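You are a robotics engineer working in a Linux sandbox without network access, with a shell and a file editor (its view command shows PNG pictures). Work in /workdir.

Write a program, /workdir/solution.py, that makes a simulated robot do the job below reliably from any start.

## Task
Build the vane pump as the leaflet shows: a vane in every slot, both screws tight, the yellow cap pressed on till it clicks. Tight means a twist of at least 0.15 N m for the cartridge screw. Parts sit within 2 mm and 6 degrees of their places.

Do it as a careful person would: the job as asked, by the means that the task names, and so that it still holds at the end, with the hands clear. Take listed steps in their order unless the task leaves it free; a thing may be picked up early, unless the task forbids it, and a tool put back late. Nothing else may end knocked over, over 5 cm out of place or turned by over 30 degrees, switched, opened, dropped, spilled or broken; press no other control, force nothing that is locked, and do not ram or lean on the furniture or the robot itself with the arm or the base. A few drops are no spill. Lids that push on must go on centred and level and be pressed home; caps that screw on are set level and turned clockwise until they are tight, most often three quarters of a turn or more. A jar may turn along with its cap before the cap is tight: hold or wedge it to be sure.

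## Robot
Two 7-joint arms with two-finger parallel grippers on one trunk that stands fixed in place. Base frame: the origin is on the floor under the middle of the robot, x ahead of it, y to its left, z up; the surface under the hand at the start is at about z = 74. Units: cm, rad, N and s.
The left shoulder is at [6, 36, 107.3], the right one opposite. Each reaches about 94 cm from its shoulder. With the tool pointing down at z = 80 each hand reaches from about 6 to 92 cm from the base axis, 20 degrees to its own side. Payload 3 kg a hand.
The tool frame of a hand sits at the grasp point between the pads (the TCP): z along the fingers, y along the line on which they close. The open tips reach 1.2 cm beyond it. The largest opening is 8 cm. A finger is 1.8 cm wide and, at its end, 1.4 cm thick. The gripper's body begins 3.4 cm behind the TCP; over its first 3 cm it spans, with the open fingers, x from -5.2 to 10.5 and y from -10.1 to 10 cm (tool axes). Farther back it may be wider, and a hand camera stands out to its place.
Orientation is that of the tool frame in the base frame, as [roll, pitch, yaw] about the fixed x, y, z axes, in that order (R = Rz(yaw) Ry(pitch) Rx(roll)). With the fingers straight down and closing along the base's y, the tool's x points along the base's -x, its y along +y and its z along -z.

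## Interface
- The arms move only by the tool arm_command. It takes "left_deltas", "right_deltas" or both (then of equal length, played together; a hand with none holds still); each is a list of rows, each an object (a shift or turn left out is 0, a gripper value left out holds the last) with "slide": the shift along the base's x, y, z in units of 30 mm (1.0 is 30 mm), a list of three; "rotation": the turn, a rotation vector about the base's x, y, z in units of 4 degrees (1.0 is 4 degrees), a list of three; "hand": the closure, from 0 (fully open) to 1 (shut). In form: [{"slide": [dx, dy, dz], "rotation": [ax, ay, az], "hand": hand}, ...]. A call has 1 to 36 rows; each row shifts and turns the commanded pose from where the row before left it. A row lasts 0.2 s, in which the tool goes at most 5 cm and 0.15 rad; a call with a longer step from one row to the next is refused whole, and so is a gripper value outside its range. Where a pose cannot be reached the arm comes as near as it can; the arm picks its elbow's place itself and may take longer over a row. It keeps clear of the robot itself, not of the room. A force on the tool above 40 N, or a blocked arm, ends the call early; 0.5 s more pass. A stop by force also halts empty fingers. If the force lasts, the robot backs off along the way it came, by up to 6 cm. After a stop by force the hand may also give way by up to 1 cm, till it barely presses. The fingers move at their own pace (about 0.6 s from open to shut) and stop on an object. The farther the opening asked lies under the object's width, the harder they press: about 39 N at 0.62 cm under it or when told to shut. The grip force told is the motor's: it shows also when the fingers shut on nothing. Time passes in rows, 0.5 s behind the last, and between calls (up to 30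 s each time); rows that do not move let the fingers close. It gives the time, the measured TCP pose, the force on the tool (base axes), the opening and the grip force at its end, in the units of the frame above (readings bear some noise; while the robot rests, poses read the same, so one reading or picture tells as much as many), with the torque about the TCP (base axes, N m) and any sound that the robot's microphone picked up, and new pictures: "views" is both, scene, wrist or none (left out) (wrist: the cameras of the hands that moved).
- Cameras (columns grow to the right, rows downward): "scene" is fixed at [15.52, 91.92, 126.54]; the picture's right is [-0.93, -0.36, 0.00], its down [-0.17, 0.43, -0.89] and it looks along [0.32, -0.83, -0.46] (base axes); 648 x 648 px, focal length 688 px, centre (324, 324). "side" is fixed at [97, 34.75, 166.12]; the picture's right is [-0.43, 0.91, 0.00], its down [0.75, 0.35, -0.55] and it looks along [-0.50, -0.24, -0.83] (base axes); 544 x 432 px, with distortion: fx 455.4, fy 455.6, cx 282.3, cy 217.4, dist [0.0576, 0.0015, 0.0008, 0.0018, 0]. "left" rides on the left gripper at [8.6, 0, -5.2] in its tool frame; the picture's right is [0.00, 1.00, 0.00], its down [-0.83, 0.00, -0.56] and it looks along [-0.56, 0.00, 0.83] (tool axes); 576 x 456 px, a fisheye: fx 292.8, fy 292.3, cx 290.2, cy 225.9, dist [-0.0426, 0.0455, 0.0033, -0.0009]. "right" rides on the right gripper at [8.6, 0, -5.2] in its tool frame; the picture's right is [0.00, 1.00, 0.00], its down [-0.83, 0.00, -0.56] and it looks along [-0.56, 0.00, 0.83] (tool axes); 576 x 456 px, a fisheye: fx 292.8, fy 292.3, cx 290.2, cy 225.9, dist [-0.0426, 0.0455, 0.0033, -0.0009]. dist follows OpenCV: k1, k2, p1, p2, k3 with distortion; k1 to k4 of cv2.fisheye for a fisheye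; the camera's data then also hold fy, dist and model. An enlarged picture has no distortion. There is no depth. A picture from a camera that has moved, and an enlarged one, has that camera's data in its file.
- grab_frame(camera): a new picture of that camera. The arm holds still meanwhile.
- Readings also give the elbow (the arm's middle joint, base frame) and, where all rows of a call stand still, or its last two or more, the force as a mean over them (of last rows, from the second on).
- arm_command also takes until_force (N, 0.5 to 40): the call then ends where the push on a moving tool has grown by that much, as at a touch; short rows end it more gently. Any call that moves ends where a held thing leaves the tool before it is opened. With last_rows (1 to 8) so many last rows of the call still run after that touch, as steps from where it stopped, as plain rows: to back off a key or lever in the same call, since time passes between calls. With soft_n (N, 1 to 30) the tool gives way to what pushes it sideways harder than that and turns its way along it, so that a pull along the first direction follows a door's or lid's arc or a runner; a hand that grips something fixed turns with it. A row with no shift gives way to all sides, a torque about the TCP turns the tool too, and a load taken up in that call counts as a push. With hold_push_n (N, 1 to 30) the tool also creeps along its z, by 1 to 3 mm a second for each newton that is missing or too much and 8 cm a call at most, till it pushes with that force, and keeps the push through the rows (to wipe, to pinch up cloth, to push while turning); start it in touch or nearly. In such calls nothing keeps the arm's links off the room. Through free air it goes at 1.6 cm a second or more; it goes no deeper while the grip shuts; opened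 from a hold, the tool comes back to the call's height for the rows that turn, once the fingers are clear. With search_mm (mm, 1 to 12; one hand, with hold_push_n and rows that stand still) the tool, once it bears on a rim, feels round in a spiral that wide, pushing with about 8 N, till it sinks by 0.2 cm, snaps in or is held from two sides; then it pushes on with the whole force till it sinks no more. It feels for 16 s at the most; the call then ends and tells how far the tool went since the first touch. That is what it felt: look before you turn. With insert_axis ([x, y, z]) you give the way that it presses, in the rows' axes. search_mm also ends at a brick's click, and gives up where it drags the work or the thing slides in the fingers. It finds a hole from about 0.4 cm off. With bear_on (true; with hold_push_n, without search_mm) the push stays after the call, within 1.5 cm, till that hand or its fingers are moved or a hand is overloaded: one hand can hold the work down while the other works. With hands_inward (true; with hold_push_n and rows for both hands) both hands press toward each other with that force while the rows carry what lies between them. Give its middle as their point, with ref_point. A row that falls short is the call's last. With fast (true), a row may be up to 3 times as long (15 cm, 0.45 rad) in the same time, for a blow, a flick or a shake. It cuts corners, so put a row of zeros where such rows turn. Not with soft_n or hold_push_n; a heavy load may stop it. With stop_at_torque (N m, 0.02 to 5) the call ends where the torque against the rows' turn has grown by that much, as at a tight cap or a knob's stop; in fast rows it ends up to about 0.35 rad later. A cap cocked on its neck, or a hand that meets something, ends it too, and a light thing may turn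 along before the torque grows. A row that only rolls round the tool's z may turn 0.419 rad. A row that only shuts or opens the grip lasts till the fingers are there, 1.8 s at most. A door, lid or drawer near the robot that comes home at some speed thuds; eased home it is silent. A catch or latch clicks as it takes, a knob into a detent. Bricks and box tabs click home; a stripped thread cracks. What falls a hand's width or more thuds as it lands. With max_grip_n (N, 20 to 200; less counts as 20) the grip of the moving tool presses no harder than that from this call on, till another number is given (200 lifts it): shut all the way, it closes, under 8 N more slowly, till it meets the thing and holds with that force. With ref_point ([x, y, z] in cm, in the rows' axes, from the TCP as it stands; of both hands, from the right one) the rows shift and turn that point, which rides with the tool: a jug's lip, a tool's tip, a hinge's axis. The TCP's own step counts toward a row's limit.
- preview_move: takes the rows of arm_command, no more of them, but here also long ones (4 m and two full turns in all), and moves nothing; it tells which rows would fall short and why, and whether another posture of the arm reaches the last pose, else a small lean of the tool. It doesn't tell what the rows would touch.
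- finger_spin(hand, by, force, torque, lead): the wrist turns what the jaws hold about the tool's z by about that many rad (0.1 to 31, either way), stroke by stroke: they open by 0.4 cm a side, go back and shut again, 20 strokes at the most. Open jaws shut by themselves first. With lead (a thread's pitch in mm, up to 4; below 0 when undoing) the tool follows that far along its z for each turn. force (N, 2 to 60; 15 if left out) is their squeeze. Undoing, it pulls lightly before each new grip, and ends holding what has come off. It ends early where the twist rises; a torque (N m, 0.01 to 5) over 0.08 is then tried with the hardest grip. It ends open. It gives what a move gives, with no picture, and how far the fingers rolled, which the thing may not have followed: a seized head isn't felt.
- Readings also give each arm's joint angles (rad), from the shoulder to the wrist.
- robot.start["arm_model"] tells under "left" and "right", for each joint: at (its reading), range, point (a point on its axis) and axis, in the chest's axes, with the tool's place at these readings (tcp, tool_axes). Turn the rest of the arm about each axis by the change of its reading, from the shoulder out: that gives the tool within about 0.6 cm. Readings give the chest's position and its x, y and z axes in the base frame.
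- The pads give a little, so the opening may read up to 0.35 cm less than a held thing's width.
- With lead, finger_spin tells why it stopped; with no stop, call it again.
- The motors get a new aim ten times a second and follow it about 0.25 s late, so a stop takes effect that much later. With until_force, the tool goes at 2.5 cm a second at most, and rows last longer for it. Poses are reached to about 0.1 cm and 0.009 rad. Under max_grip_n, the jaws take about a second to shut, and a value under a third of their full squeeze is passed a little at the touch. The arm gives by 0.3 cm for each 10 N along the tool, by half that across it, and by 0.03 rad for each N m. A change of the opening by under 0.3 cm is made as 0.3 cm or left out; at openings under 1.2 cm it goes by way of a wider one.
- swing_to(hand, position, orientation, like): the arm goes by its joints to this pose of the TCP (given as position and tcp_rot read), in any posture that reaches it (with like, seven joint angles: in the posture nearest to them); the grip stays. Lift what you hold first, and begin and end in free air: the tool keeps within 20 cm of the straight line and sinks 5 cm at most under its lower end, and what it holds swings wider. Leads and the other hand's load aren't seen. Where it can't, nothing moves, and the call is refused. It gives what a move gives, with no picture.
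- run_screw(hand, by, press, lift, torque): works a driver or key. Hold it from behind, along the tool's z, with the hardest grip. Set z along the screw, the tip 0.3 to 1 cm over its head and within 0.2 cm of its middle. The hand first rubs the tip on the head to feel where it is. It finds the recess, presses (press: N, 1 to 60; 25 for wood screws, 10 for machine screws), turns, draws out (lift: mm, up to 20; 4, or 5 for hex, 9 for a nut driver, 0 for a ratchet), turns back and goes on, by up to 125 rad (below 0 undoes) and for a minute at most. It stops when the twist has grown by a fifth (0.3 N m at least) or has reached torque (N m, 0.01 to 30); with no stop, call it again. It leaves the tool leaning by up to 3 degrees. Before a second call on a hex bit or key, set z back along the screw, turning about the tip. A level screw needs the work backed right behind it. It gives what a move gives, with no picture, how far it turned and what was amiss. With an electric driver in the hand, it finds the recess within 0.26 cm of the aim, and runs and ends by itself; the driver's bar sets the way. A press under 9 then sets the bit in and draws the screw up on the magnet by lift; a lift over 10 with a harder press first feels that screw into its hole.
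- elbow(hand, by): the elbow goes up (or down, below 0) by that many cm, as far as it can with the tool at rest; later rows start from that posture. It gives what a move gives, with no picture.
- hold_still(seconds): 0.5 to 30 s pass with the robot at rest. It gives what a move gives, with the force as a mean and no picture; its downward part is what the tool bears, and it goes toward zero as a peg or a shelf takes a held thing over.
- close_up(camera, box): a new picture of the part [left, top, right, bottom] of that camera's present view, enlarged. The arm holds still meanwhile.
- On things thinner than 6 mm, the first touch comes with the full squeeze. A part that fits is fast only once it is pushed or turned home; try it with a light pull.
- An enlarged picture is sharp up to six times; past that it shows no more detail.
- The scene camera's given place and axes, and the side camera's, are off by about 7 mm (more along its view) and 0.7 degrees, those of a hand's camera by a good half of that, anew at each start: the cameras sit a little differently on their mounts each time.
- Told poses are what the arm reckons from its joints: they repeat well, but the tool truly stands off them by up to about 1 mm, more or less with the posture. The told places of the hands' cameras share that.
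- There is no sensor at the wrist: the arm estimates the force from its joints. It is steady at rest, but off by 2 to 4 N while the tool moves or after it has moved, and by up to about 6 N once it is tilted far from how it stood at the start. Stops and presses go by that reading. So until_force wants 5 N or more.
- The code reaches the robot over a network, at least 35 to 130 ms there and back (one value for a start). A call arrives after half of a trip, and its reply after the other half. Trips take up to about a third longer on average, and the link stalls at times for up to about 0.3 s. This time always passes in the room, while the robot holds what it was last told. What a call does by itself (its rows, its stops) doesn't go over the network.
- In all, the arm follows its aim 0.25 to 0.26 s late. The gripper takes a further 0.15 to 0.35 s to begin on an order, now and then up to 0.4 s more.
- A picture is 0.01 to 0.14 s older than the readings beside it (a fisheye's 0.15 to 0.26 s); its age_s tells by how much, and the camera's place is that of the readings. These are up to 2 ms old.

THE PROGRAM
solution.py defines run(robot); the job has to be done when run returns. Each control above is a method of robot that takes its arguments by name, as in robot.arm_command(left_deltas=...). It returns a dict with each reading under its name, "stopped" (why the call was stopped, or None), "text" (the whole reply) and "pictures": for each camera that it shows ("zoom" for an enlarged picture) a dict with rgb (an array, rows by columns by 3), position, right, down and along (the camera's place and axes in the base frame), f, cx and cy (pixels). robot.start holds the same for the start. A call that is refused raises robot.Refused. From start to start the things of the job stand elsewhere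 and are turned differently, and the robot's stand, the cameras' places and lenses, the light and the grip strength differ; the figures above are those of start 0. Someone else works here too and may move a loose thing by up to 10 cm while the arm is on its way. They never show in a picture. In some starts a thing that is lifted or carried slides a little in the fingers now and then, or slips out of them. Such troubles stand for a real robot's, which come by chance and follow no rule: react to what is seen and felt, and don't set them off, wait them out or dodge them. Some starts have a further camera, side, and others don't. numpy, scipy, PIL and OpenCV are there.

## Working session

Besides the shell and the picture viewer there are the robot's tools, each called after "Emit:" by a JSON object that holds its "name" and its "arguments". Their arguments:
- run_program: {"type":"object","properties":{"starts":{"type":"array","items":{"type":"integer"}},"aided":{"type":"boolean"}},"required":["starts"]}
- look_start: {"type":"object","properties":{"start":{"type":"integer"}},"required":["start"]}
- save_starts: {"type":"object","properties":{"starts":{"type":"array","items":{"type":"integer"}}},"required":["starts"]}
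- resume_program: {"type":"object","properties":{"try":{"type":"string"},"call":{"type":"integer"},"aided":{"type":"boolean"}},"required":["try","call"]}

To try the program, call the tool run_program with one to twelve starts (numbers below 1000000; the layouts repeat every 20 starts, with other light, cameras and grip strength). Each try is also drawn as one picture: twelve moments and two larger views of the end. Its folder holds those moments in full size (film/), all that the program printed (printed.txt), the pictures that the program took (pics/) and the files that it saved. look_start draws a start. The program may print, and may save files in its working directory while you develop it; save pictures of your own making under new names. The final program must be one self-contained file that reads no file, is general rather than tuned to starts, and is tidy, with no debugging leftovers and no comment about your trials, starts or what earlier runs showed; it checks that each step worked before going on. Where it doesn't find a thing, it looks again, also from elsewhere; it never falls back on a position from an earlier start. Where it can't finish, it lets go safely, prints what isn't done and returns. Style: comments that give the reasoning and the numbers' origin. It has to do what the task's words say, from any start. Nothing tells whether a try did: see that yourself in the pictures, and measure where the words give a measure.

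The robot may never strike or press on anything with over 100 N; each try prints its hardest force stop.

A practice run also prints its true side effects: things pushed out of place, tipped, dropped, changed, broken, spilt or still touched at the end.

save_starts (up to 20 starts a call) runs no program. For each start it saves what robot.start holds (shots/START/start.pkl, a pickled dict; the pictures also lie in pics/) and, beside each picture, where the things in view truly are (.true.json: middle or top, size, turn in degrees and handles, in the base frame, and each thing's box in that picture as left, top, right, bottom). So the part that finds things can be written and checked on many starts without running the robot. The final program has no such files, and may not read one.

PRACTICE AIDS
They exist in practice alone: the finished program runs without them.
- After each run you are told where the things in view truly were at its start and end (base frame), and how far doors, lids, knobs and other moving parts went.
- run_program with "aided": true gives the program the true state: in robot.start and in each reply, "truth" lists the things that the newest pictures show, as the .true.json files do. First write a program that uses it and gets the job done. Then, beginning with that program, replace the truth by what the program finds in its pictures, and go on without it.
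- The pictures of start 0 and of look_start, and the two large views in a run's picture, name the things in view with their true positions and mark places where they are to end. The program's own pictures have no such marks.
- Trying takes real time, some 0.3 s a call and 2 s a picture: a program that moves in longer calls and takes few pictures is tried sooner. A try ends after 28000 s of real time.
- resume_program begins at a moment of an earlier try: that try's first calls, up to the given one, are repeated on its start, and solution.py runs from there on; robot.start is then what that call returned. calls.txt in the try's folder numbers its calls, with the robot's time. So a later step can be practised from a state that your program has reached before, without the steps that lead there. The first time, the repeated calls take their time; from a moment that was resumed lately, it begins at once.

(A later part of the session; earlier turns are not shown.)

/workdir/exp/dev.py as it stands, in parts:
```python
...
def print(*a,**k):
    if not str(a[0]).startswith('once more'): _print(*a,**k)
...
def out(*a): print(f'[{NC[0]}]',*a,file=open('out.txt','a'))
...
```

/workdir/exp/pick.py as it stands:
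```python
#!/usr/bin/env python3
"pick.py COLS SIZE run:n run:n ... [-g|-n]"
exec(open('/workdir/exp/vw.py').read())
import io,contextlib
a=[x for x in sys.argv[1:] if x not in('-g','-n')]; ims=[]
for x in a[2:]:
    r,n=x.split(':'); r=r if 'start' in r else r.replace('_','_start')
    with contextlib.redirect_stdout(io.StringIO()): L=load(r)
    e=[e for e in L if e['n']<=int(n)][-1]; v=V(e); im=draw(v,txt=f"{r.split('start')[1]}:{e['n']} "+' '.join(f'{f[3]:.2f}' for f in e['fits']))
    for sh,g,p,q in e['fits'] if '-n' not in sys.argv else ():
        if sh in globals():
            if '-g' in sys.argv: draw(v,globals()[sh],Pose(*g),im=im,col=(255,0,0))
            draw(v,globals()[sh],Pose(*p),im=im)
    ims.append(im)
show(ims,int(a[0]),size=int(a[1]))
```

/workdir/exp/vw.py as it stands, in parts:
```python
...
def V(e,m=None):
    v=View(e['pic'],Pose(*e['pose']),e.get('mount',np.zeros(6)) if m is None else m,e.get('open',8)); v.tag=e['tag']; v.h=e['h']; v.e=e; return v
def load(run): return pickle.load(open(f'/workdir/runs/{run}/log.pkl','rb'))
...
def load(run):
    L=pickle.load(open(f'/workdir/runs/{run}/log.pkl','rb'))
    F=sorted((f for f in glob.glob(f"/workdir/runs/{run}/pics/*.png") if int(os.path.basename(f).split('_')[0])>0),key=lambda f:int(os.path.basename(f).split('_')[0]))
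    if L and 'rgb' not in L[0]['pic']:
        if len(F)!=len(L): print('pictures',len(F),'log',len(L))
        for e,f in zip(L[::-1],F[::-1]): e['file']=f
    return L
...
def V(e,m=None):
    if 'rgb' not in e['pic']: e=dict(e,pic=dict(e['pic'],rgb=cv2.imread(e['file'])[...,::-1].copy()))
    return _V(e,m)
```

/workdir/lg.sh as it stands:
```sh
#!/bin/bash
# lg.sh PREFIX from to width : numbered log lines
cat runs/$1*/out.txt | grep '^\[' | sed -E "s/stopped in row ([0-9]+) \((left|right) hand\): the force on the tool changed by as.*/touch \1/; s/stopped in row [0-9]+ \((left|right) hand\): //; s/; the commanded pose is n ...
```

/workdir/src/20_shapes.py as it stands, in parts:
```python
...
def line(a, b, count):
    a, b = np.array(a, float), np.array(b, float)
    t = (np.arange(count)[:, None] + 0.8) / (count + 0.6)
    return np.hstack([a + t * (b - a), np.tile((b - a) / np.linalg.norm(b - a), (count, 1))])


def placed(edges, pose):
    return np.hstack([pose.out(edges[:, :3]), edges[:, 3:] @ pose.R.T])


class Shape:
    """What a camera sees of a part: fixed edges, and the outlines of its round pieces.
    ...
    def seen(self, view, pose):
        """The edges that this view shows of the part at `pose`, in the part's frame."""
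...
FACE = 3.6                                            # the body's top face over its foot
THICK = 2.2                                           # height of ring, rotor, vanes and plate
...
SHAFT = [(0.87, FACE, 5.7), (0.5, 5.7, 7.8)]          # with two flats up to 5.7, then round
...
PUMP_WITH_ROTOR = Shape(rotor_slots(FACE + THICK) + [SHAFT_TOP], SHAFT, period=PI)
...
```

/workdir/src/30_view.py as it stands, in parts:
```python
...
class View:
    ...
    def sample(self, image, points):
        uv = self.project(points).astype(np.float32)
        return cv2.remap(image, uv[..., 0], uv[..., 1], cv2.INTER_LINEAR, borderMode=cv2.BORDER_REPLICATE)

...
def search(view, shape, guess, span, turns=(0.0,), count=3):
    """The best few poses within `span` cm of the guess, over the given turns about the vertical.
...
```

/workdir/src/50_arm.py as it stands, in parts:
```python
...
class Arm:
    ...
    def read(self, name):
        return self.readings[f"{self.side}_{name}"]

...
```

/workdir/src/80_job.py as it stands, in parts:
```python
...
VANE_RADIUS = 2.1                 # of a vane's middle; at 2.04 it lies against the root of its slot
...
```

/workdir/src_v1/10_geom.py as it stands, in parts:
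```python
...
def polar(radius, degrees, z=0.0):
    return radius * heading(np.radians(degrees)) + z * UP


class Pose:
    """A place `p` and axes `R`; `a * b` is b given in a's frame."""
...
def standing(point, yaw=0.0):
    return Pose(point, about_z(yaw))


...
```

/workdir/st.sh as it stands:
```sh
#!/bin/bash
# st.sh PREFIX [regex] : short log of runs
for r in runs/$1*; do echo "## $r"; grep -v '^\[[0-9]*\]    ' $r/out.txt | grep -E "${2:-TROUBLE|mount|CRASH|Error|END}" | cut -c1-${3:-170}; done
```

View /workdir/m1.png

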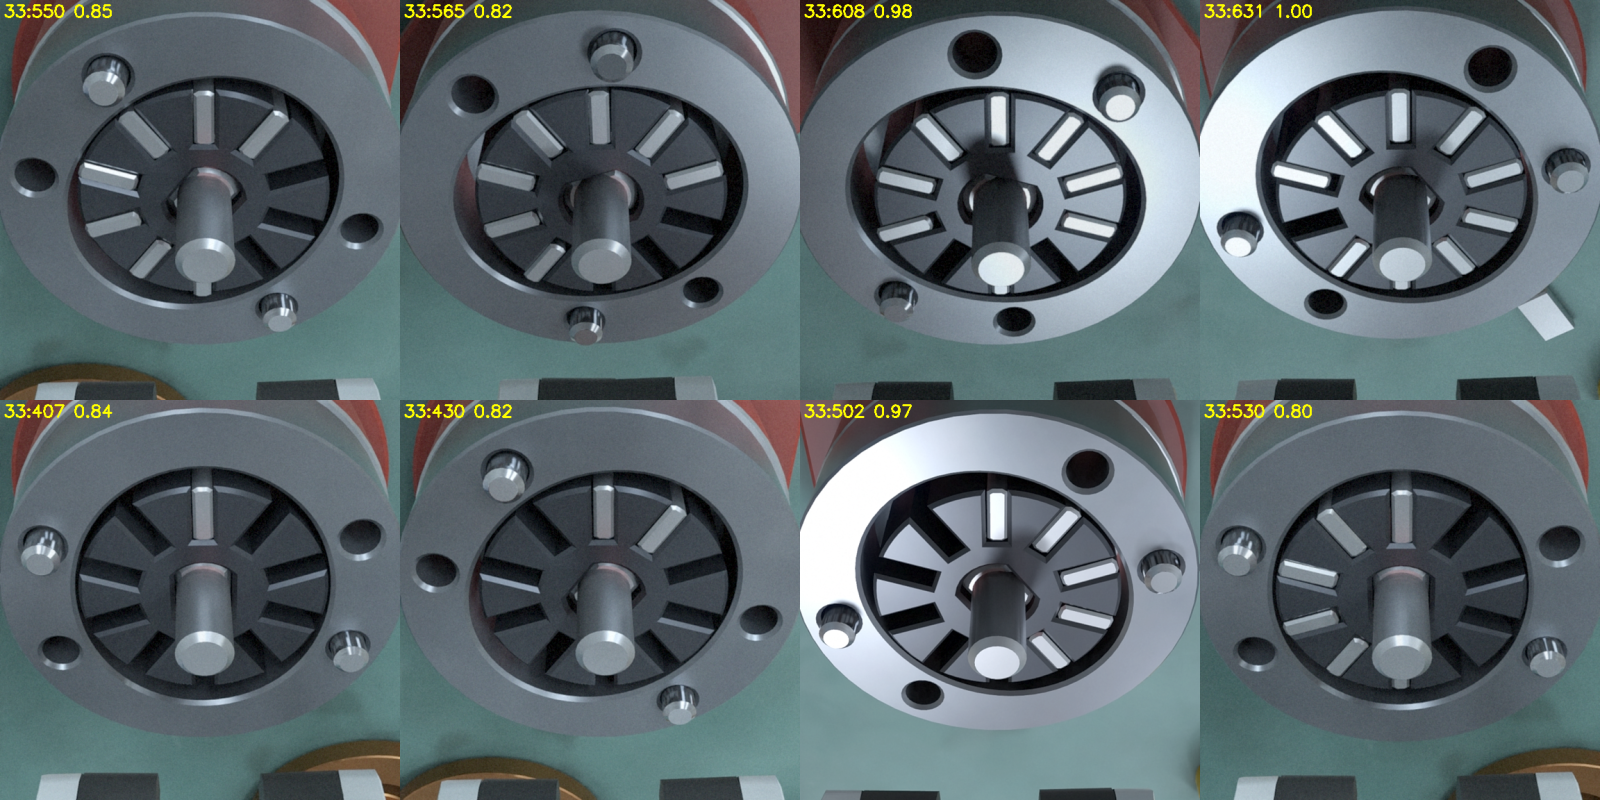

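```bash
cd /workdir && cat > exp/o10.py <<'EOF'
exec(open('/workdir/exp/vw.py').read())
import re
rows=[]
for r in sys.argv[1:]:
  for d in sorted(glob.glob(f'/workdir/runs/{r}*')):
    run=os.path.basename(d); L={e['n']:e for e in load(run)}; step=None; last=None; out=[]
    for l in open(d+'/out.txt'):
        m=re.search(r'=== step (\d+)',l)
        if m: step=int(m.group(1))
        m=re.search(r'locate#(\d+) PUMP_WITH_ROTOR',l)
        if m: last=int(m.group(1))
        if 'seated vane' in l and last in L:
            e=L[last]; v=V(e); pump=Pose(*e['fits'][0][2])
            def tone(points): return np.median(v.sample(v.tone,pump.out(points)[None]))
            for k in range(10):
                seat=standing(polar(VANE_RADIUS,36*k,FACE),np.radians(36*k))
                top=Shape([placed(line((-0.4,0,THICK),(0.45,0,THICK),12),seat)],SHAFT).seen(v,pump)[:,:3]
                if len(top)<4: continue
                lands=[polar(r_,36*k+a,FACE+THICK) for a in (-18,18) for r_ in (1.9,2.1,2.3,2.5)]
                alll=[polar(r_,a,FACE+THICK) for a in range(18,360,36) for r_ in (2.0,2.3)]
                ring=[polar(3.9,a,FACE+THICK) for a in range(0,360,20)]
                out.append((k<=step-5,k==step-5,last,k,tone(top)/tone(lands),tone(top)/tone(alll),(tone(top)-tone(alll))/(tone(ring)-tone(alll)),len(top)))
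    if not out: continue
    o=np.array(out); f=o[o[:,0]==1]; e=o[o[:,0]==0]
    print(run,'filled',[np.round(np.sort(f[:,c])[:6],2).tolist() for c in (4,5)],'empty',[np.round(np.sort(e[:,c])[-2:],2).tolist() for c in (4,5)], f[np.argsort(f[:,4])[:5],2:4].astype(int).tolist())
EOF
timeout 500 python3 exp/o10.py 030 029 028
```

```text
030_start27 filled [[1.08, 1.09, 1.09, 1.1, 1.17, 1.17], [1.11, 1.11, 1.11, 1.11, 1.23, 1.23]] empty [[0.75, 0.92], [0.75, 0.84]] [[558, 0], [558, 1], [558, 2], [558, 3], [708, 2]]
030_start29 filled [[1.26, 1.27, 1.29, 1.3, 1.31, 1.33], [1.33, 1.36, 1.41, 1.44, 1.44, 1.45]] empty [[0.66, 0.68], [0.68, 0.69]] [[983, 4], [862, 1], [862, 0], [814, 0], [983, 5]]
030_start32 filled [[1.15, 1.16, 1.18, 1.25, 1.29, 1.36], [1.32, 1.34, 1.35, 1.35, 1.38, 1.38]] empty [[0.78, 1.15], [0.77, 1.09]] [[654, 2], [654, 1], [654, 3], [654, 4], [654, 0]]
030_start33 filled [[0.21, 0.28, 1.19, 1.2, 1.22, 1.23], [0.24, 0.26, 1.32, 1.33, 1.35, 1.36]] empty [[0.85, 1.47], [0.84, 1.38]] [[631, 7], [608, 7], [476, 1], [608, 1], [476, 2]]
028_start22 filled [[1.43, 1.63, 1.65], [1.48, 1.6, 1.61]] empty [[0.73, 0.77], [0.73, 0.76]] [[375, 0], [417, 1], [417, 0]]
028_start23 filled [[1.14, 1.18, 1.64], [1.22, 1.22, 1.67]] empty [[0.8, 1.19], [0.77, 1.14]] [[390, 0], [390, 1], [365, 0]]
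```

```bash
cd /workdir && ./st.sh 030_start30 '===|TROUBLE|DROP|take|set_down|found|CRASH|seated' 110 | awk '/step 3 /,/END/' | sed -E 's/ +/ /g; s/ real.*//' | cut -c1-95 | head -30;  ./st.sh 030_start28 '===|TROUBLE|DROP|take|set_down|found|CRASH|seated' 110 | sed -E 's/ +/ /g; s/ real.*//' | cut -c1-95 | head -24; grep -n "locate#.*PLATE\|strays" runs/030_start29/out.txt | awk -F'[][]' '$2>1078 && $2<1125' | cut -c1-120
```

```text
[132] === step 3 ring sim 209.9
[140] found ring exactly [33.35 6.82 74. ] y21.3 l0.0
[140] take ring exactly left cost 0.1 yaw -1.20 tilt 0.00 w 1.25
[152] DROP carry ring [47.71 -2.29 86.05]
[152] TROUBLE dev drop
[194] found ring roughly [39.81 0.79 74. ] y70.1 l0.0
[194] take ring roughly left cost 0.1 yaw -0.35 tilt 0.00 w 1.25
[204] TROUBLE the ring didn't come up
[246] found ring roughly [40.57 2.44 74. ] y55.3 l0.0
[246] take ring roughly left cost 0.5 yaw -0.61 tilt 0.00 w 1.25
[256] set_down [51. 14. 74.] y55.3 l0.0 tilt -0.00
[267] found ring exactly [50.84 14.38 74. ] y-9.3 l0.0
[267] take ring exactly right cost 0.3 yaw 1.41 tilt 0.00 w 1.25
[285] TROUBLE the ring has shifted in the fingers
[286] set_down [51. 14. 74.] y0.0 l0.0 tilt -0.01
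[299] found ring exactly [51.03 14.06 74. ] y0.7 l0.0
[299] take ring exactly left cost 0.3 yaw -1.56 tilt 0.00 w 1.25
[311] DROP carry ring [45.36 -7.29 86.68]
[311] TROUBLE dev drop
[422] TROUBLE the ring is nowhere to be seen
[533] TROUBLE the ring is nowhere to be seen
[645] TROUBLE the ring is nowhere to be seen
[754] TROUBLE the ring is nowhere to be seen
[865] TROUBLE the ring is nowhere to be seen
[974] TROUBLE the ring is nowhere to be seen
[974] === END sim 1341.8
## runs/030_start28
[0] === step 0 finding the parts sim 0.0
[87] === step 1 pin sim 139.8
[87] take pin exactly left cost 1.4 yaw -0.95 tilt 0.00 w 0.70
[96] DROP lift pin [ 42. -23.42 82.18]
[97] TROUBLE the pin didn't come up
[247] TROUBLE the pin is nowhere to be seen
[384] TROUBLE the pin is nowhere to be seen
[515] TROUBLE the pin is nowhere to be seen
[655] TROUBLE the pin is nowhere to be seen
[798] TROUBLE the pin is nowhere to be seen
[950] TROUBLE the pin is nowhere to be seen
[1090] TROUBLE the pin is nowhere to be seen
[1214] TROUBLE the pin is nowhere to be seen
[1363] TROUBLE the pin is nowhere to be seen
[1363] === END sim 1938.2
1527:[1082]  locate#1082 PLATE [65.6  -4.51 74.  ] y31.3 l0.0 d=[-0.04 -1.6   0.  ] q=0.18
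1529:[1082]  locate#1082 PLATE [65.34 -4.44 75.5 ] y81.4 l0.0 d=[-0.3  -1.52  0.  ] q=0.18
1531:[1082]  locate#1082 PLATE [64.71 -5.09 79.8 ] y-79.8 l0.0 d=[-0.93 -2.18  0.  ] q=0.15
1533:[1082]  strays#1082 []
1535:[1085]  strays#1085 []
1550:[1115]  strays#1091 []
1551:[1115]  strays#1094 []
1552:[1115]  strays#1097 [(69.7, 8.0)]
1553:[1115]  strays#1100 []
1554:[1115]  strays#1106 []
1555:[1115]  strays#1109 []
1556:[1115]  strays#1112 [(69.5, 9.0)]
1557:[1115]  strays#1115 []
1561:[1120]  locate#1120 PLATE [69.    8.01 74.  ] y43.0 l0.0 d=[-0.74 -0.03  0.  ] q=0.21
1563:[1120]  strays#1120 [(69.3, 8.4)]
```

```bash
cd /workdir && python3 exp/pick.py 4 400 030_29:1120 030_29:1085 030_30:194 030_30:246 030_30:285 030_30:315 030_30:318 030_27:558 -n; ./lg.sh 030_start28 94 104 200
```

```text
[94] l n5 t=150.8 p=[ 42. -23.42 82.18] e=[ 0.04 -0. 0.08] r=[-1 -2 -5] F=[-1.6, -1.7, -1.3] o=1.91
[95] l n3 t=152.3 p=[ 41.99 -23.42 82.17] e=[ 0.03 -0. 0.07] r=[-1 -2 -5] F=[-1.5, -1.7, -1.3] o=0.0 >>['heard: thud, thud, thud, thud']
[96] l n1 t=153.1 p=[ 42. -23.42 82.17] e=[ 0.04 -0. 0.07] r=[-1 -2 -5] F=[-1.6, -1.6, -1.2] o=0.0
[96] DROP lift pin [ 42. -23.42 82.18]
[97] l n1 t=153.8 p=[ 41.99 -23.42 82.17] e=[-0.01 0. 0. ] r=[0 0 0] F=[-1.5, -1.6, -1.3] o=0.0
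[97] TROUBLE the pin didn't come up
[98] l n1 t=154.6 p=[ 42. -23.42 82.17] e=[0. 0. 0.] r=[0 0 0] F=[-1.5, -1.7, -1.3] o=0.0
[99] l n4 t=155.9 p=[ 42.01 -23.43 88.14] e=[ 0.01 -0.01 -0.03] r=[-1 2 0] F=[-0.2, -2.0, -0.9] o=0.0
[100] l n6 t=157.6 p=[ 42.01 -23.49 111.1 ] e=[ 0.01 -0.07 0.1 ] r=[-1 2 -1] F=[-0.7, -0.8, -1.5] o=0.0
[101] l n29 t=164.0 p=[ 31.96 62.01 110.98] e=[-0.04 0.01 -0.02] r=[-3 -2 2] F=[1.1, -1.5, 0.2] o=0.0
[102] r n15 t=167.5 p=[ 47.35 -21.5 85.37] e=[ 0. 0.02 -0.02] r=[ 1 1 -3] F=[0.8, -0.3, -1.2] o=7.99
[104] locate#104 PIN [ 41.85 -21.38 74. ] y0.0 l0.0 d=[-0.14 2.02 0. ] q=0.54
[104] guess#104 pin racked=False mid=[ 41.85 -21.38 75.9 ] lean=0 q=0.54 cover=0.37
[104] locate#104 PIN [ 44.9 -21.48 74.4 ] y171.4 l90.0 d=[4.81 1.92 0. ] q=0.32
[104] guess#104 pin racked=False mid=[ 43.02 -21.2 74.4 ] lean=90 q=0.32 cover=0.16
[104] locate#104 PIN [ 41.76 -21.71 76.35] y0.0 l0.0 d=[-0.23 1.69 0. ] q=0.35
[104] guess#104 pin racked=False mid=[ 41.76 -21.71 78.25] lean=0 q=0.35 cover=0.28
[104] locate#104 PIN [ 44.96 -21.43 76.75] y179.9 l90.0 d=[4.87 1.97 0. ] q=0.38
[104] guess#104 pin racked=False mid=[ 43.06 -21.43 76.75] lean=90 q=0.38 cover=0.12
[104] locate#104 PIN_IN_HOLE [ 41.92 -23.37 74.6 ] y89.8 l0.0 d=[-0.16 -0.04 0. ] q=0.74
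[104] guess#104 pin racked=True mid=[ 41.92 -23.37 76.5 ] lean=0 q=0.74 cover=0.20
```

View /workdir/m1.png

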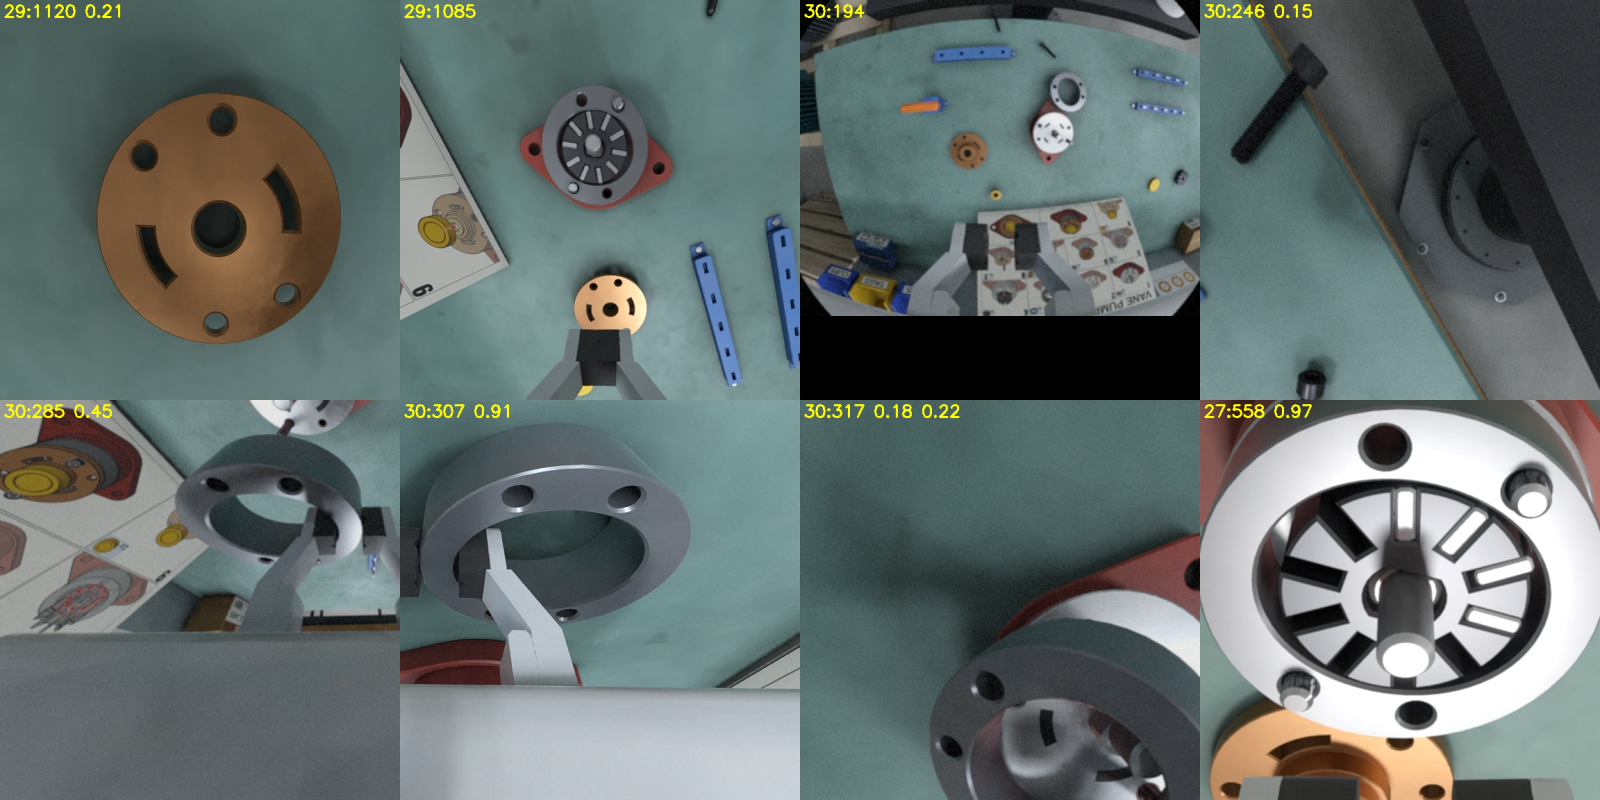

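```bash
cd /workdir && sed -i 's|out.append((k<=step-5,k==step-5,last,k,.*|ringl=[polar(r_,36*k+a,FACE+THICK) for a in range(-20,21,5) for r_ in (3.5,4.2)]\n                out.append((k<=step-5,k==step-5,last,k,tone(top)/tone(ringl),tone(top)/tone(ring),len(top)))|' exp/o10.py && timeout 500 python3 exp/o10.py 030 029 028; ./lg.sh 030_start27 1157 1205 170 48 | sed -E 's/ t=[0-9.]+//; s/ o=.*STOP/ STOP/' | awk 'NR<26'
```

```text
030_start27 filled [[1.0, 1.0, 1.01, 1.01, 1.03, 1.03], [1.04, 1.04, 1.04, 1.04, 1.08, 1.1]] empty [[0.54, 0.65], [0.55, 0.6]] [[728, 6], [558, 0], [538, 0], [688, 0], [538, 1]]
030_start29 filled [[1.0, 1.01, 1.03, 1.05, 1.05, 1.08], [1.18, 1.18, 1.19, 1.19, 1.2, 1.2]] empty [[0.48, 0.49], [0.5, 0.52]] [[862, 0], [983, 4], [862, 1], [983, 5], [814, 0]]
030_start32 filled [[1.0, 1.04, 1.06, 1.08, 1.09, 1.09], [1.08, 1.1, 1.1, 1.1, 1.14, 1.14]] empty [[0.58, 0.96], [0.57, 1.01]] [[742, 7], [654, 1], [742, 8], [742, 6], [654, 2]]
030_start33 filled [[0.17, 0.24, 1.0, 1.02, 1.02, 1.06], [0.2, 0.21, 0.98, 1.11, 1.11, 1.12]] empty [[0.74, 1.21], [0.7, 1.16]] [[631, 7], [608, 7], [631, 6], [565, 0], [453, 0]]
028_start22 filled [[1.21, 1.24, 1.28], [1.21, 1.21, 1.31]] empty [[0.56, 0.57], [0.57, 0.57]] [[375, 0], [417, 0], [417, 1]]
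028_start23 filled [[1.05, 1.08, 1.19], [1.11, 1.11, 1.27]] empty [[0.69, 0.89], [0.7, 0.87]] [[390, 0], [390, 1], [365, 0]]
[1157] locate#1157 SCREW [42.76 -6.75 74.38] y-4.7 l86.1 d=[ 0.03 -0.01 0. ] q=0.95
[1157] guess#1157 screw racked=False mid=[45.12 -6.96 74.55] lean=86 q=0.95 cover=-0.03
[1157] found screw exactly [42.73 -6.75 74.38] y-5.1 l86.1
[1157] take screw exactly right cost 1.0 yaw -0.09 tilt 0.75 w 1.24
[1158] r n10 p=[50.2 -7.34 82.12] e=[0.01 0.07 0.05] r=[6 9 5] F=[-1.6, -0.8, -0.8] o=2.4
[1160] locate#1160 SCREW [42.71 -6.71 74.38] y-5.1 l86.1 d=[-0.02 0.04 0. ] q=0.85
[1161] r n1 p=[47.46 -7.08 79.17] e=[0.01 0.05 0.1 ] r=[6 8 6] F=[-1.2, -1.4, -0.1] o=2.4
[1162] r n6 {uf8} p=[47.44 -7.08 76.13] e=[-0.01 0.05 0.06] r=[6 8 6] F=[-2.1, -0.1, 0.5] o=2.4
[1163] r n1 p=[47.46 -7.13 76.13] e=[0.01 0. 0.06] r=[-1 2 5] F=[-2.5, -1.2, -0.5] o=2.4
[1164] r n9 {uf6} p=[47.49 -7.15 75.55] e=[ 0.04 -0.02 0.68] r=[-1 2 7] F=[-0.8, -2.1, 1.2] STOP touch 7
[1165] r n1 p=[47.5 -7.16 75.63] e=[ 0.01 -0.01 0.01] r=[ 0 0 -2] F=[-0.9, -0.5, -0.3] o=2.4
[1166] r n1 p=[47.49 -7.16 75.62] e=[ 0. -0.01 0. ] r=[ 0 0 -11] F=[-1.2, -0.1, 0.6] o=1.2
[1167] r n4 {uf25} p=[47.48 -7.16 79.63] e=[-0.01 -0.01 0.01] r=[ 0 0 -11] F=[-0.7, -0.3, -0.8] o=1.2
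[1168] r n11 p=[45.37 8.36 88.04] e=[ 1.21 -3.67 -1.34] r=[ -93 97 -188] F=[-0.7, 0.2, -1.7] o=1.2
[1169] r n6 p=[ 45.31 8.23 112.99] e=[-0.06 -0.13 -0.01] r=[ 2 4 -1] F=[0.1, -0.3, 0.3] o=1.2
[1170] r swin n0 {'hand': 'right', 'position': [48.45, -1.78, 113.0], 'orientation': [-3.1411853071795863, -0.0019999999999997797, -3.14], 'like': [0.593, 0.0, 0.086, 2.0
[1171] r n9 p=[44.08 12.04 89.35] e=[-0.08 0.01 -0.03] r=[ 6 -4 -3] F=[0.2, -0.5, 0.2] o=1.2
[1173] locate#1173 PUMP_CLOSED [45.12 10.12 73.94] y88.6 l0.1 d=[ 0.15 0.01 -0.06] q=0.99
[1174] height#1174 SCREW rise=0.00 q=0.74
[1175] r n8 p=[41.22 8.03 89.31] e=[-0.01 -0.02 -0.07] r=[ 3 -2 2] F=[0.0, -0.7, 1.1] o=1.2
[1176] r n8 {uf8} p=[41.29 8.18 86.36] e=[0.06 0.13 0.68] r=[-2 7 3] F=[0.1, 0.0, -0.7] o=1.2
[1177] r n4 p=[41.29 8.16 90.35] e=[-0. -0.02 -0.01] r=[-1 -1 -1] F=[-0.4, -1.1, -1.0] o=1.2
[1178] r n8 p=[44.27 12.03 89.33] e=[-0. 0. -0.05] r=[-5 0 1] F=[0.4, 1.6, -0.6] o=1.2
[1180] locate#1180 PUMP_CLOSED [45.12 10.11 73.94] y88.6 l0.1 d=[ 0.01 -0.01 -0.06] q=0.95
[1181] height#1181 SCREW rise=0.00 q=0.74
```

```bash
cd /workdir && grep -E "height#.*SCREW" runs/030_start{27,32,33}/out.txt | sed -E 's/.*start([0-9]+).*height#([0-9]+) (SCREW\w*) rise=/\1:\2 \3 /' | tr '\n' ';'; python3 exp/pick.py 4 400 030_27:1172 030_27:1184 030_27:1196 030_27:1230 030_32:893 030_32:905 030_32:994 030_32:952
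```

```text
27:951 SCREW -0.05 q=0.86;27:958 SCREW -0.05 q=0.82;27:972 SCREW 0.00 q=0.65;27:1003 SCREW 0.00 q=0.75;27:1010 SCREW 0.00 q=0.73;27:1024 SCREW 0.05 q=0.71;27:1063 SCREW -0.05 q=0.83;27:1070 SCREW -0.10 q=0.78;27:1084 SCREW -0.05 q=0.81;27:1174 SCREW 0.00 q=0.74;27:1181 SCREW 0.00 q=0.74;27:1195 SCREW 0.15 q=0.75;27:1231 SCREW -0.05 q=0.71;27:1239 SCREW_HEAD -0.00 q=0.95;27:1315 SCREW 0.00 q=0.79;27:1323 SCREW_HEAD -0.00 q=0.93;32:892 SCREW -0.05 q=0.56;32:905 SCREW -0.35 q=0.48;32:919 SCREW 0.10 q=0.48;32:952 SCREW -0.05 q=0.60;32:960 SCREW_HEAD -0.00 q=0.83;32:981 SCREW 0.00 q=0.67;32:994 SCREW -0.35 q=0.30;32:1046 SCREW -0.05 q=0.63;32:1055 SCREW_HEAD 0.05 q=0.95;33:902 SCREW -0.05 q=0.68;33:913 SCREW_HEAD -0.00 q=0.88;33:986 SCREW -0.10 q=0.73;33:995 SCREW_HEAD -0.00 q=0.95;
```

View /workdir/m1.png

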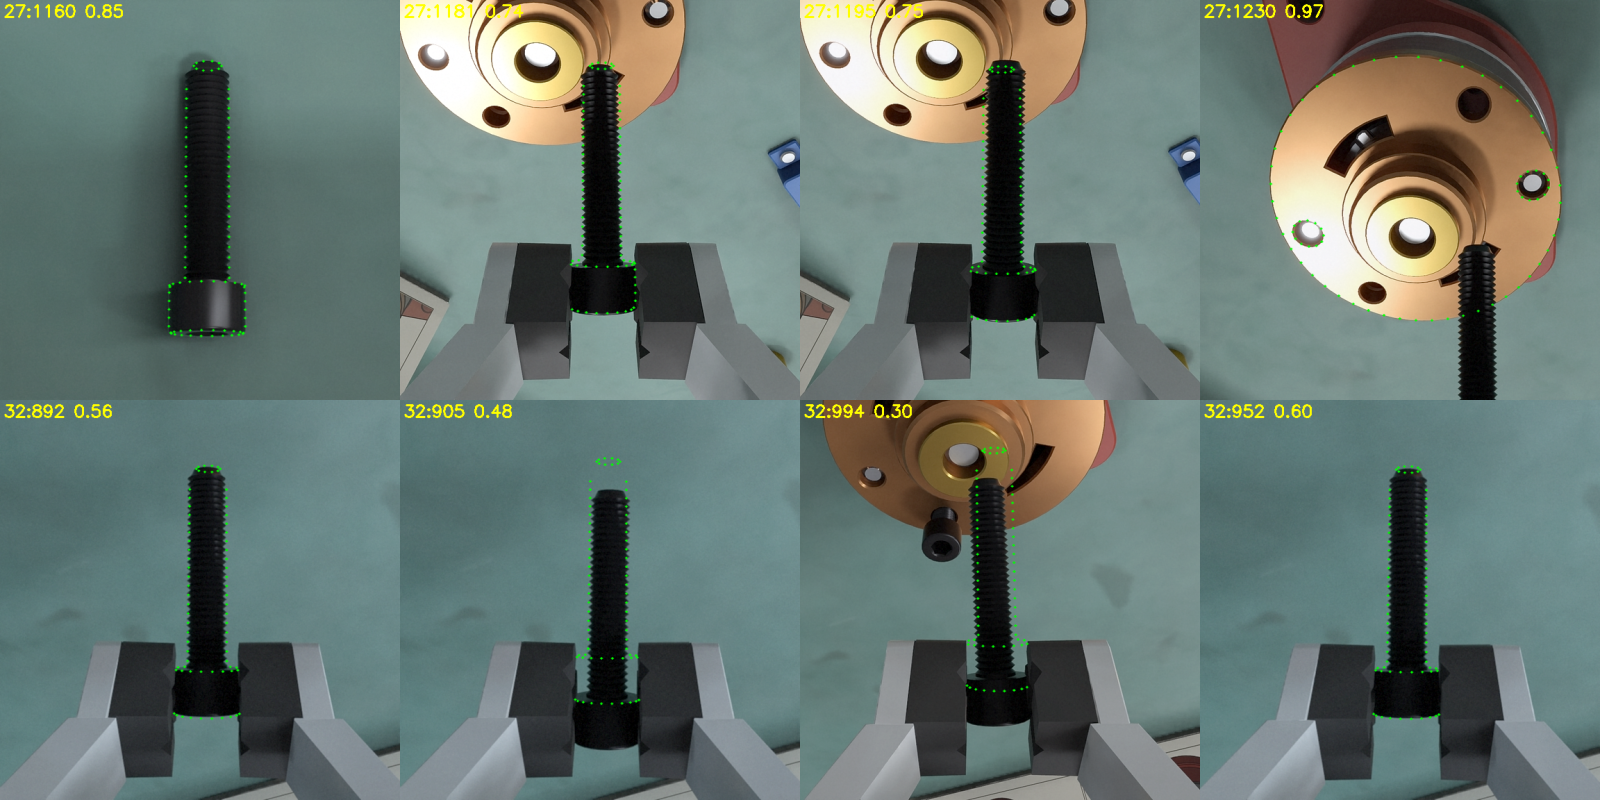

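```bash
cd /workdir && f() { ./lg.sh $1 $2 $3 250 60 | sed -E 's/ t=[0-9.]+//; s/ o=[0-9.]+//; s/\{.hold_push.*\} /SEARCH /' | grep -v "locate#\|height#" | cut -c1-150; }; f 030_start27 1175 1205; echo; f 030_start32 893 908; echo; f 030_start32 982 990
```

```text
[1175] r n8 p=[41.22 8.03 89.31] e=[-0.01 -0.02 -0.07] r=[ 3 -2 2] F=[0.0, -0.7, 1.1]
[1176] r n8 {uf8} p=[41.29 8.18 86.36] e=[0.06 0.13 0.68] r=[-2 7 3] F=[0.1, 0.0, -0.7]
[1177] r n4 p=[41.29 8.16 90.35] e=[-0. -0.02 -0.01] r=[-1 -1 -1] F=[-0.4, -1.1, -1.0]
[1178] r n8 p=[44.27 12.03 89.33] e=[-0. 0. -0.05] r=[-5 0 1] F=[0.4, 1.6, -0.6]
[1182] r n8 p=[41.26 8.05 89.44] e=[0.02 0. 0.06] r=[-4 -5 -7] F=[-0.3, 0.7, -1.2]
[1183] r n8 {uf8} p=[41.31 8.1 85.93] e=[0.07 0.05 0.25] r=[-11 3 -8] F=[-0.3, 0.3, -0.2]
[1184] r n1 p=[41.3 8.14 85.95] e=[0.06 0.09 0.27] r=[-10 4 -7] F=[-0.9, 0.5, -0.8]
[1185] r n1 p=[41.32 8.13 85.95] e=[0.08 0.08 0.27] r=[-11 3 1] F=[-0.7, 1.5, -1.3]
[1186] r n1 p=[41.31 8.13 85.94] e=[0.07 0.08 0.26] r=[-10 4 2] F=[-0.6, 1.3, -1.5]
[1187] r n16 {uf8} p=[41.34 8.16 85.53] e=[0.1 0.11 3.4 ] r=[-14 11 2] F=[-0.5, 0.2, 0.4]
[1188] r n14 {uf16} p=[41.51 8.35 83.31] e=[0.27 0.3 1.18] r=[-29 30 -4] F=[-2.6, 1.0, 2.7]
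[1189] r n1 p=[41.5 8.35 83.28] e=[ 0.26 0.3 -0.23] r=[-29 30 -4] F=[-0.8, 0.6, 1.0]
[1190] r n3 SEARCH p=[41.5 8.42 82.81] e=[ 0. 0.07 -0.47] r=[-2 2 2] F=[-8.4, -7.5, 3.0] >>['the right tool went since the first touch: [0.03, 0.05, -
[1191] r n4 p=[41.65 8.49 86.53] e=[ 0.15 0.07 -0.28] r=[ 0 -1 -1] F=[-0.5, -0.6, -1.1]
[1192] r n9 p=[44.37 12.04 89.39] e=[0.09 0.02 0.01] r=[-2 2 -1] F=[0.3, 0.3, -0.5]
[1196] r n8 p=[41.26 8.16 89.42] e=[0.11 0.06 0.04] r=[-2 -2 0] F=[-0.7, -0.8, -0.6]
[1197] r n8 {uf8} p=[41.29 8.22 85.96] e=[0.14 0.12 0.28] r=[-6 6 -1] F=[0.0, -0.6, 0.8]
[1198] r n1 p=[41.29 8.23 85.98] e=[0.14 0.13 0.3 ] r=[-6 6 -1] F=[-0.2, -0.5, 0.7]
[1199] r n1 p=[41.3 8.2 85.88] e=[0.15 0.1 0.2 ] r=[-8 7 -1] F=[-2.0, -1.3, 0.9]
[1200] r n1 p=[41.3 8.2 85.93] e=[0.15 0.1 0.25] r=[-6 6 -1] F=[-1.6, -0.7, 1.1]
[1201] r n16 {uf8} p=[41.31 8.22 85.49] e=[0.16 0.12 3.36] r=[-15 10 1] F=[0.0, -0.4, 1.3]
[1202] r n14 {uf16} p=[41.54 8.62 85.05] e=[0.39 0.52 2.92] r=[-11 7 1] F=[-0.5, -0.1, 0.0] STOP touch 10
[1203] r n1 p=[41.57 8.65 85.19] e=[ 0.42 0.55 -0.06] r=[-11 7 1] F=[0.0, -0.3, 0.1]
[1204] r n3 SEARCH p=[41.58 8.71 84.88] e=[ 0.01 0.06 -0.31] r=[-2 2 -3] F=[2.2, -2.3, 3.4] >>['the right tool went since the first touch: [-0.04, 0.0
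[1205] r n4 p=[41.46 8.63 88.66] e=[-0.12 -0.08 -0.22] r=[-1 3 10] F=[-0.7, 0.8, -1.7]
[1205] TROUBLE the screw didn't go in

[893] r n8 p=[61.52 2.51 89.29] e=[-0.02 -0. 0.02] r=[-6 1 1] F=[0.7, 0.6, -0.8]
[894] r n8 {uf8} p=[61.56 2.58 85.58] e=[0.02 0.07 0.01] r=[-6 1 2] F=[-1.3, 1.3, -0.1]
[895] r n1 p=[61.51 2.48 85.59] e=[-0.03 -0.03 0.02] r=[ 2 -2 2] F=[-2.2, 1.5, 0.6]
[896] r n1 p=[61.55 2.49 85.56] e=[ 0.01 -0.02 -0.01] r=[ 2 -2 2] F=[-2.2, 0.9, 0.4]
[897] r n15 {uf8} p=[61.58 2.52 85.38] e=[0.04 0.01 3.36] r=[ 2 -2 2] F=[-0.3, 0.3, 0.5] STOP touch 4
[898] r n14 {uf16} p=[61.64 2.63 85.28] e=[0.1 0.12 3.26] r=[ 0 -1 -9] F=[-1.1, 1.1, 0.7] STOP touch 5
[899] r n1 p=[61.49 2.42 85.49] e=[-0.05 -0.09 0.01] r=[-1 -1 1] F=[-1.2, 1.0, 0.3]
[900] r n3 SEARCH p=[61.87 2.22 84.88] e=[ 0.33 -0.29 -0.6 ] r=[ 3 -5 -34] F=[0.3, 3.0, 9.5] >>['the right tool went since the first touch: [0.34, -0.
[901] r n4 p=[61.72 2.03 88.38] e=[-0.15 -0.19 -0.5 ] r=[-2 14 6] F=[-1.0, 1.9, 0.3]
[902] r n8 p=[66.1 0.49 89.35] e=[0.03 0.09 0.08] r=[-2 -3 -2] F=[1.7, 0.3, -0.4]
[906] r n8 p=[61.33 2.65 89.32] e=[0.02 0.02 0.05] r=[ 0 -9 -4] F=[-1.7, 0.4, 0.1]
[907] r n7 {uf8} p=[61.33 2.66 85.85] e=[0.02 0.03 0.03] r=[ 0 -7 -2] F=[-1.4, 0.0, 0.4]
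[908] r n1 p=[61.33 2.68 85.88] e=[0.02 0.05 0.06] r=[-2 5 -4] F=[-1.7, 1.1, 1.2]

[982] l n8 p=[55.67 6.89 89.5 ] e=[0.01 0.02 0.11] r=[ 1 -1 0] F=[0.2, 0.8, -3.6]
[983] l n8 {uf8} p=[55.6 6.82 85.76] e=[-0.06 -0.05 0.07] r=[1 1 0] F=[-0.4, 0.4, -0.9]
[984] l n1 p=[55.67 6.93 85.74] e=[0.01 0.06 0.05] r=[1 1 0] F=[0.2, 1.0, -1.0]
[985] l n1 p=[55.67 6.87 85.61] e=[ 0.01 -0. -0.08] r=[1 1 0] F=[0.4, 1.3, -1.9]
[986] l n15 {uf8} p=[55.69 6.81 85.53] e=[ 0.03 -0.06 3.39] r=[-4 -3 0] F=[-3.1, 0.1, -1.6] STOP touch 4
[987] l n14 {uf16} p=[55.74 6.77 85.53] e=[ 0.08 -0.1 3.39] r=[-2 -4 -1] F=[-4.3, 1.2, 5.9]
[988] l n1 p=[55.69 6.79 85.53] e=[ 0.03 -0.08 -0.2 ] r=[-1 -2 0] F=[-2.1, 0.4, 1.7]
[989] l n3 SEARCH p=[55.39 6.78 85.12] e=[-0.27 -0.09 -0.61] r=[ 0 3 -2] F=[-1.3, 1.3, 7.4] >>['the left tool went since the first touch: [-0.29, 0.0,
[990] l n4 p=[55.28 6.84 88.66] e=[-0.11 0.06 -0.46] r=[ 5 5 -2] F=[-0.5, 1.2, -2.1]
```

```bash
cd /workdir && cat > exp/ins.py <<'EOF'
import sys,re,glob,collections
g=lambda s,k:[float(x) for x in re.search(' '+k+r'=\[([^\]]*)\]',s).group(1).replace(',',' ').split()]
C=collections.defaultdict(list)
for pre in sys.argv[1:]:
  for r in sorted(glob.glob(f'/workdir/runs/{pre}*')):
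    L=list(open(r+'/out.txt')); name=None
    for i,l in enumerate(L):
        m=re.search(r'=== step \d+ (\w+)',l)
        if m: name=m.group(1)
        if "'until_force': 16" in l:
            a=L[i-1]; s=f"{r[-2:]}:{l.split()[0][1:-1]} e{g(a,'e')[2]:.2f}>{g(l,'e')[2]:.2f}"
            if 'search_mm' in L[i+2]: s+=f" S{g(L[i+2],'e')[2]:.1f}"
            C[name].append(s)
        if 'seated' in l and 'True' in l: C[name+'#'].append(1)
for k,v in C.items(): print(k,len(v),'' if '#' in k else '; '.join(v))
EOF
python3 exp/ins.py 028 029 030 027 026 025; python3 - <<'EOF'
import pickle,glob
s=pickle.load(open(sorted(glob.glob('/workdir/shots/*/start.pkl'))[0],'rb'))
m=s['arm_model']['right']
print(m.keys() if isinstance(m,dict) else type(m))
print(m)
EOF
```

```text
pin# 22 
ring# 8 
rotor# 7 
vane# 44 
pin 6 30:542 e1.25>1.19 S-1.3; 27:127 e1.04>0.21; 29:109 e1.06>0.20; 29:244 e1.11>0.21; 32:107 e1.06>0.21; 32:345 e1.02>0.16
rotor 1 27:301 e0.67>-0.03
vane 7 27:465 e0.63>0.05; 27:576 e1.28>0.05; 29:856 e0.62>-0.10; 29:902 e1.29>-0.02; 32:462 e1.14>0.04; 32:648 e1.05>0.00; 33:445 e1.25>1.23 S-1.3
plate# 3 
bush# 3 
screw 12 27:965 e1.24>0.97 S-0.3; 27:1017 e3.35>3.28 S-0.1; 27:1031 e3.33>2.98 S-0.5; 27:1077 e3.37>2.95 S-0.5; 27:1091 e3.40>1.39 S-0.6; 27:1188 e3.40>1.18 S-0.5; 27:1202 e3.36>2.92 S-0.3; 32:898 e3.36>3.26 S-0.6; 32:912 e2.56>2.54 S-1.0; 32:923 e1.69>1.60 S-0.7; 32:987 e3.39>3.39 S-0.6; 33:990 e3.37>0.18
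screw# 6 
tightening 5 27:1591 e2.80>2.79 S-0.2; 27:1601 e2.72>2.71 S-0.3; 27:1608 e2.58>2.50 S-4.0; 33:1183 e3.18>3.17 S-3.2; 33:1220 e3.13>3.13 S-3.2
bush 1 32:817 e1.21>1.13 S-1.4
cap# 1 
dict_keys(['at', 'range', 'point', 'axis', 'slides', 'tcp', 'tool_axes'])
{'at': [0.62518, 0.08116, 0.09913, 2.04116, -0.00942, 1.01927, 0.72815], 'range': [[-2.86234, 2.86234], [-1.72788, 1.72788], [-2.86234, 2.86234], [0.10472, 3.03687], [-2.86234, 2.86234], [-0.57596, 3.12414], [-3.64774, 2.07694]], 'point': [[6.0, -36.0, 0.0], [6.0, -36.0, 0.0], [8.08, -34.5, 31.5], [14.23, -29.05, 30.83], [41.91, -4.44, 17.76], [41.91, -4.44, 17.76], [48.48, 1.42, 7.06]], 'axis': [[0.0, 0.0, 1.0], [-0.5852, 0.8109, 0.0], [0.0657, 0.0474, 0.9967], [-0.6623, 0.7492, 0.008], [0.6355, 0.5675, -0.5236], [-0.6661, 0.7459, -0.0001], [0.0004, 0.0003, -1.0]], 'slides': [False, False, False, False, False, False, False], 'tcp': [48.48, 1.43, -2.94], 'tool_axes': [[-1.0, -0.0008, -0.0004], [-0.0008, 1.0, 0.0003], [0.0004, 0.0003, -1.0]]}
```

```bash
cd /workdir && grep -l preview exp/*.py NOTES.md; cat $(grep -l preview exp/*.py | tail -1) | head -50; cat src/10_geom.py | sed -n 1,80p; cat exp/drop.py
```

```text
exp/x5.py
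NOTES.md
def EXPERIMENT(job):
    def prev(arm,*goals):
        rows=[];aim=arm.aim
        for g in goals:
            for p in arm.track(aim,g,12.0)[::-1][::3][::-1]:
                rows.append({"slide": ((p.p - aim.p) / 3).tolist(),"rotation": (np.degrees(turn_between(aim.R, p.R)) / 4).tolist()}); aim=p
        return arm.robot.preview_move(**{arm.side+'_deltas':rows})
    L,R=job.arms
    R.move(Pose([34,-60,111],tool_axes(-.6)))
    L.move(Pose([48,30,100],tool_axes(0)))
    t0=time.time(); res={}
    r=prev(L,Pose([30,-30,100],tool_axes(-1))); out({k:v for k,v in r.items() if k!='pictures'})
    r=prev(L,Pose([50,0,100],tool_axes(-1))); out({k:v for k,v in r.items() if k!='pictures'})
    for x in (24,28,32,36,42,50):
        for y in (60,36,20,5,-10,-16,-22,-28):
            for dy in (-1.5,0,1.2):
                p=np.array([x,y,77.]); g=Pose(p,tool_axes(L.azimuth(p)+dy))
                r=prev(L,g.raised(11),g); res[x,y,dy]=(r['text'],L.reaches(g))
    out(time.time()-t0); pickle.dump(res,open('res.pkl','wb'))


# ---------------------------------------------------------------- geometry

def turn(vector):
    return Rotation.from_rotvec(vector).as_matrix()


def turn_between(a, b):
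    """The rotation vector (base axes) that takes orientation a to b."""
    return Rotation.from_matrix(b @ a.T).as_rotvec()


def about_z(angle):
    return turn([0, 0, angle])


def tool_axes(yaw, tilt=0.0):
    """Fingers down, the camera on the side opposite to `yaw`; tilt > 0 lifts the camera."""
    return about_z(yaw) @ turn([0, tilt, 0]) @ np.diag([-1.0, 1.0, -1.0])


def wrap(angle, period=2 * PI):
    return (angle + period / 2) % period - period / 2


def heading(angle):
    return np.array([np.cos(angle), np.sin(angle), 0.0])


def at_height(point, z):
    return np.array([point[0], point[1], z], float)


def apart(a, b):
    """Distance as seen from above."""
    return float(np.hypot(a[0] - b[0], a[1] - b[1]))


def polar(radius, degrees, z=0.0):
    return radius * heading(np.radians(degrees)) + z * UP


class Pose:
    """A place `p` and axes `R`; `a * b` is b given in a's frame."""

    def __init__(self, p=(0, 0, 0), R=np.eye(3)):
        self.p, self.R = np.array(p, float), R

    def __mul__(self, other):
        return Pose(self.out(other.p), self.R @ other.R)

    def inverse(self):
        return Pose(-self.p @ self.R, self.R.T)

    def out(self, points):
        return np.asarray(points) @ self.R.T + self.p

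    def into(self, points):
        return (np.asarray(points) - self.p) @ self.R

    def raised(self, height):
        return Pose(self.p + height * UP, self.R)

    @property
    def yaw(self):
        return float(np.arctan2(self.R[1, 0], self.R[0, 0]))

    @property
    def lean(self):
        return float(np.arccos(np.clip(self.R[2, 2], -1, 1)))


def standing(point, yaw=0.0):
    return Pose(point, about_z(yaw))


def block(x, y, z, counts):
    return np.stack(np.meshgrid(*(np.linspace(*ends, n) for ends, n in zip((x, y, z), counts))), -1).reshape(-1, 3)
# deliberate drops, to practise the recovery
DROP=dict(rng=None,plan=None,seen={},job=None); PV,PO=.3,.7
def _take(j,p):
    if DROP['rng'] is None: DROP['rng']=np.random.default_rng(int(abs(j.pump.p[0]*1e4))+NC[0])
    r=DROP['rng']; n=DROP['seen'][id(p.part)]=DROP['seen'].get(id(p.part),0)+1; DROP['job']=j
    DROP['plan']=('lift' if r.random()<.45 else 'carry') if r.random()<((PV if p.part.name=='vane' else PO) if n==1 else .1) else None
before(Job,'take',_take)
_play=Arm.play
def play(a,rows,**k):
    j=DROP['job']; pl=DROP['plan']
    if pl and j.load and j.load.arm is a and len(rows)>=4 and (pl=='lift' or not k.get('until_force')):
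        DROP['plan']=None; o=1-min(j.load.width+1.2,8)/8
        if pl=='lift': i=3
        else: i=int(DROP['rng'].integers(0,max(1,min(len(rows)-2,10))))
        rows=[dict(r) for r in rows[:i+3]]; rows[i]['hand']=o
        _play(a,rows+[{}]*(pl=='lift')); p=a.pose().p; r=_play(a,[{},{},{'hand':1}]); r=_play(a,[{'hand':1}])
        out('DROP',pl,j.load.part.name,p); a.readings['stopped']='dev drop'; return {**r,'stopped':'dev drop'}
    return _play(a,rows,**k)
Arm.play=play
```

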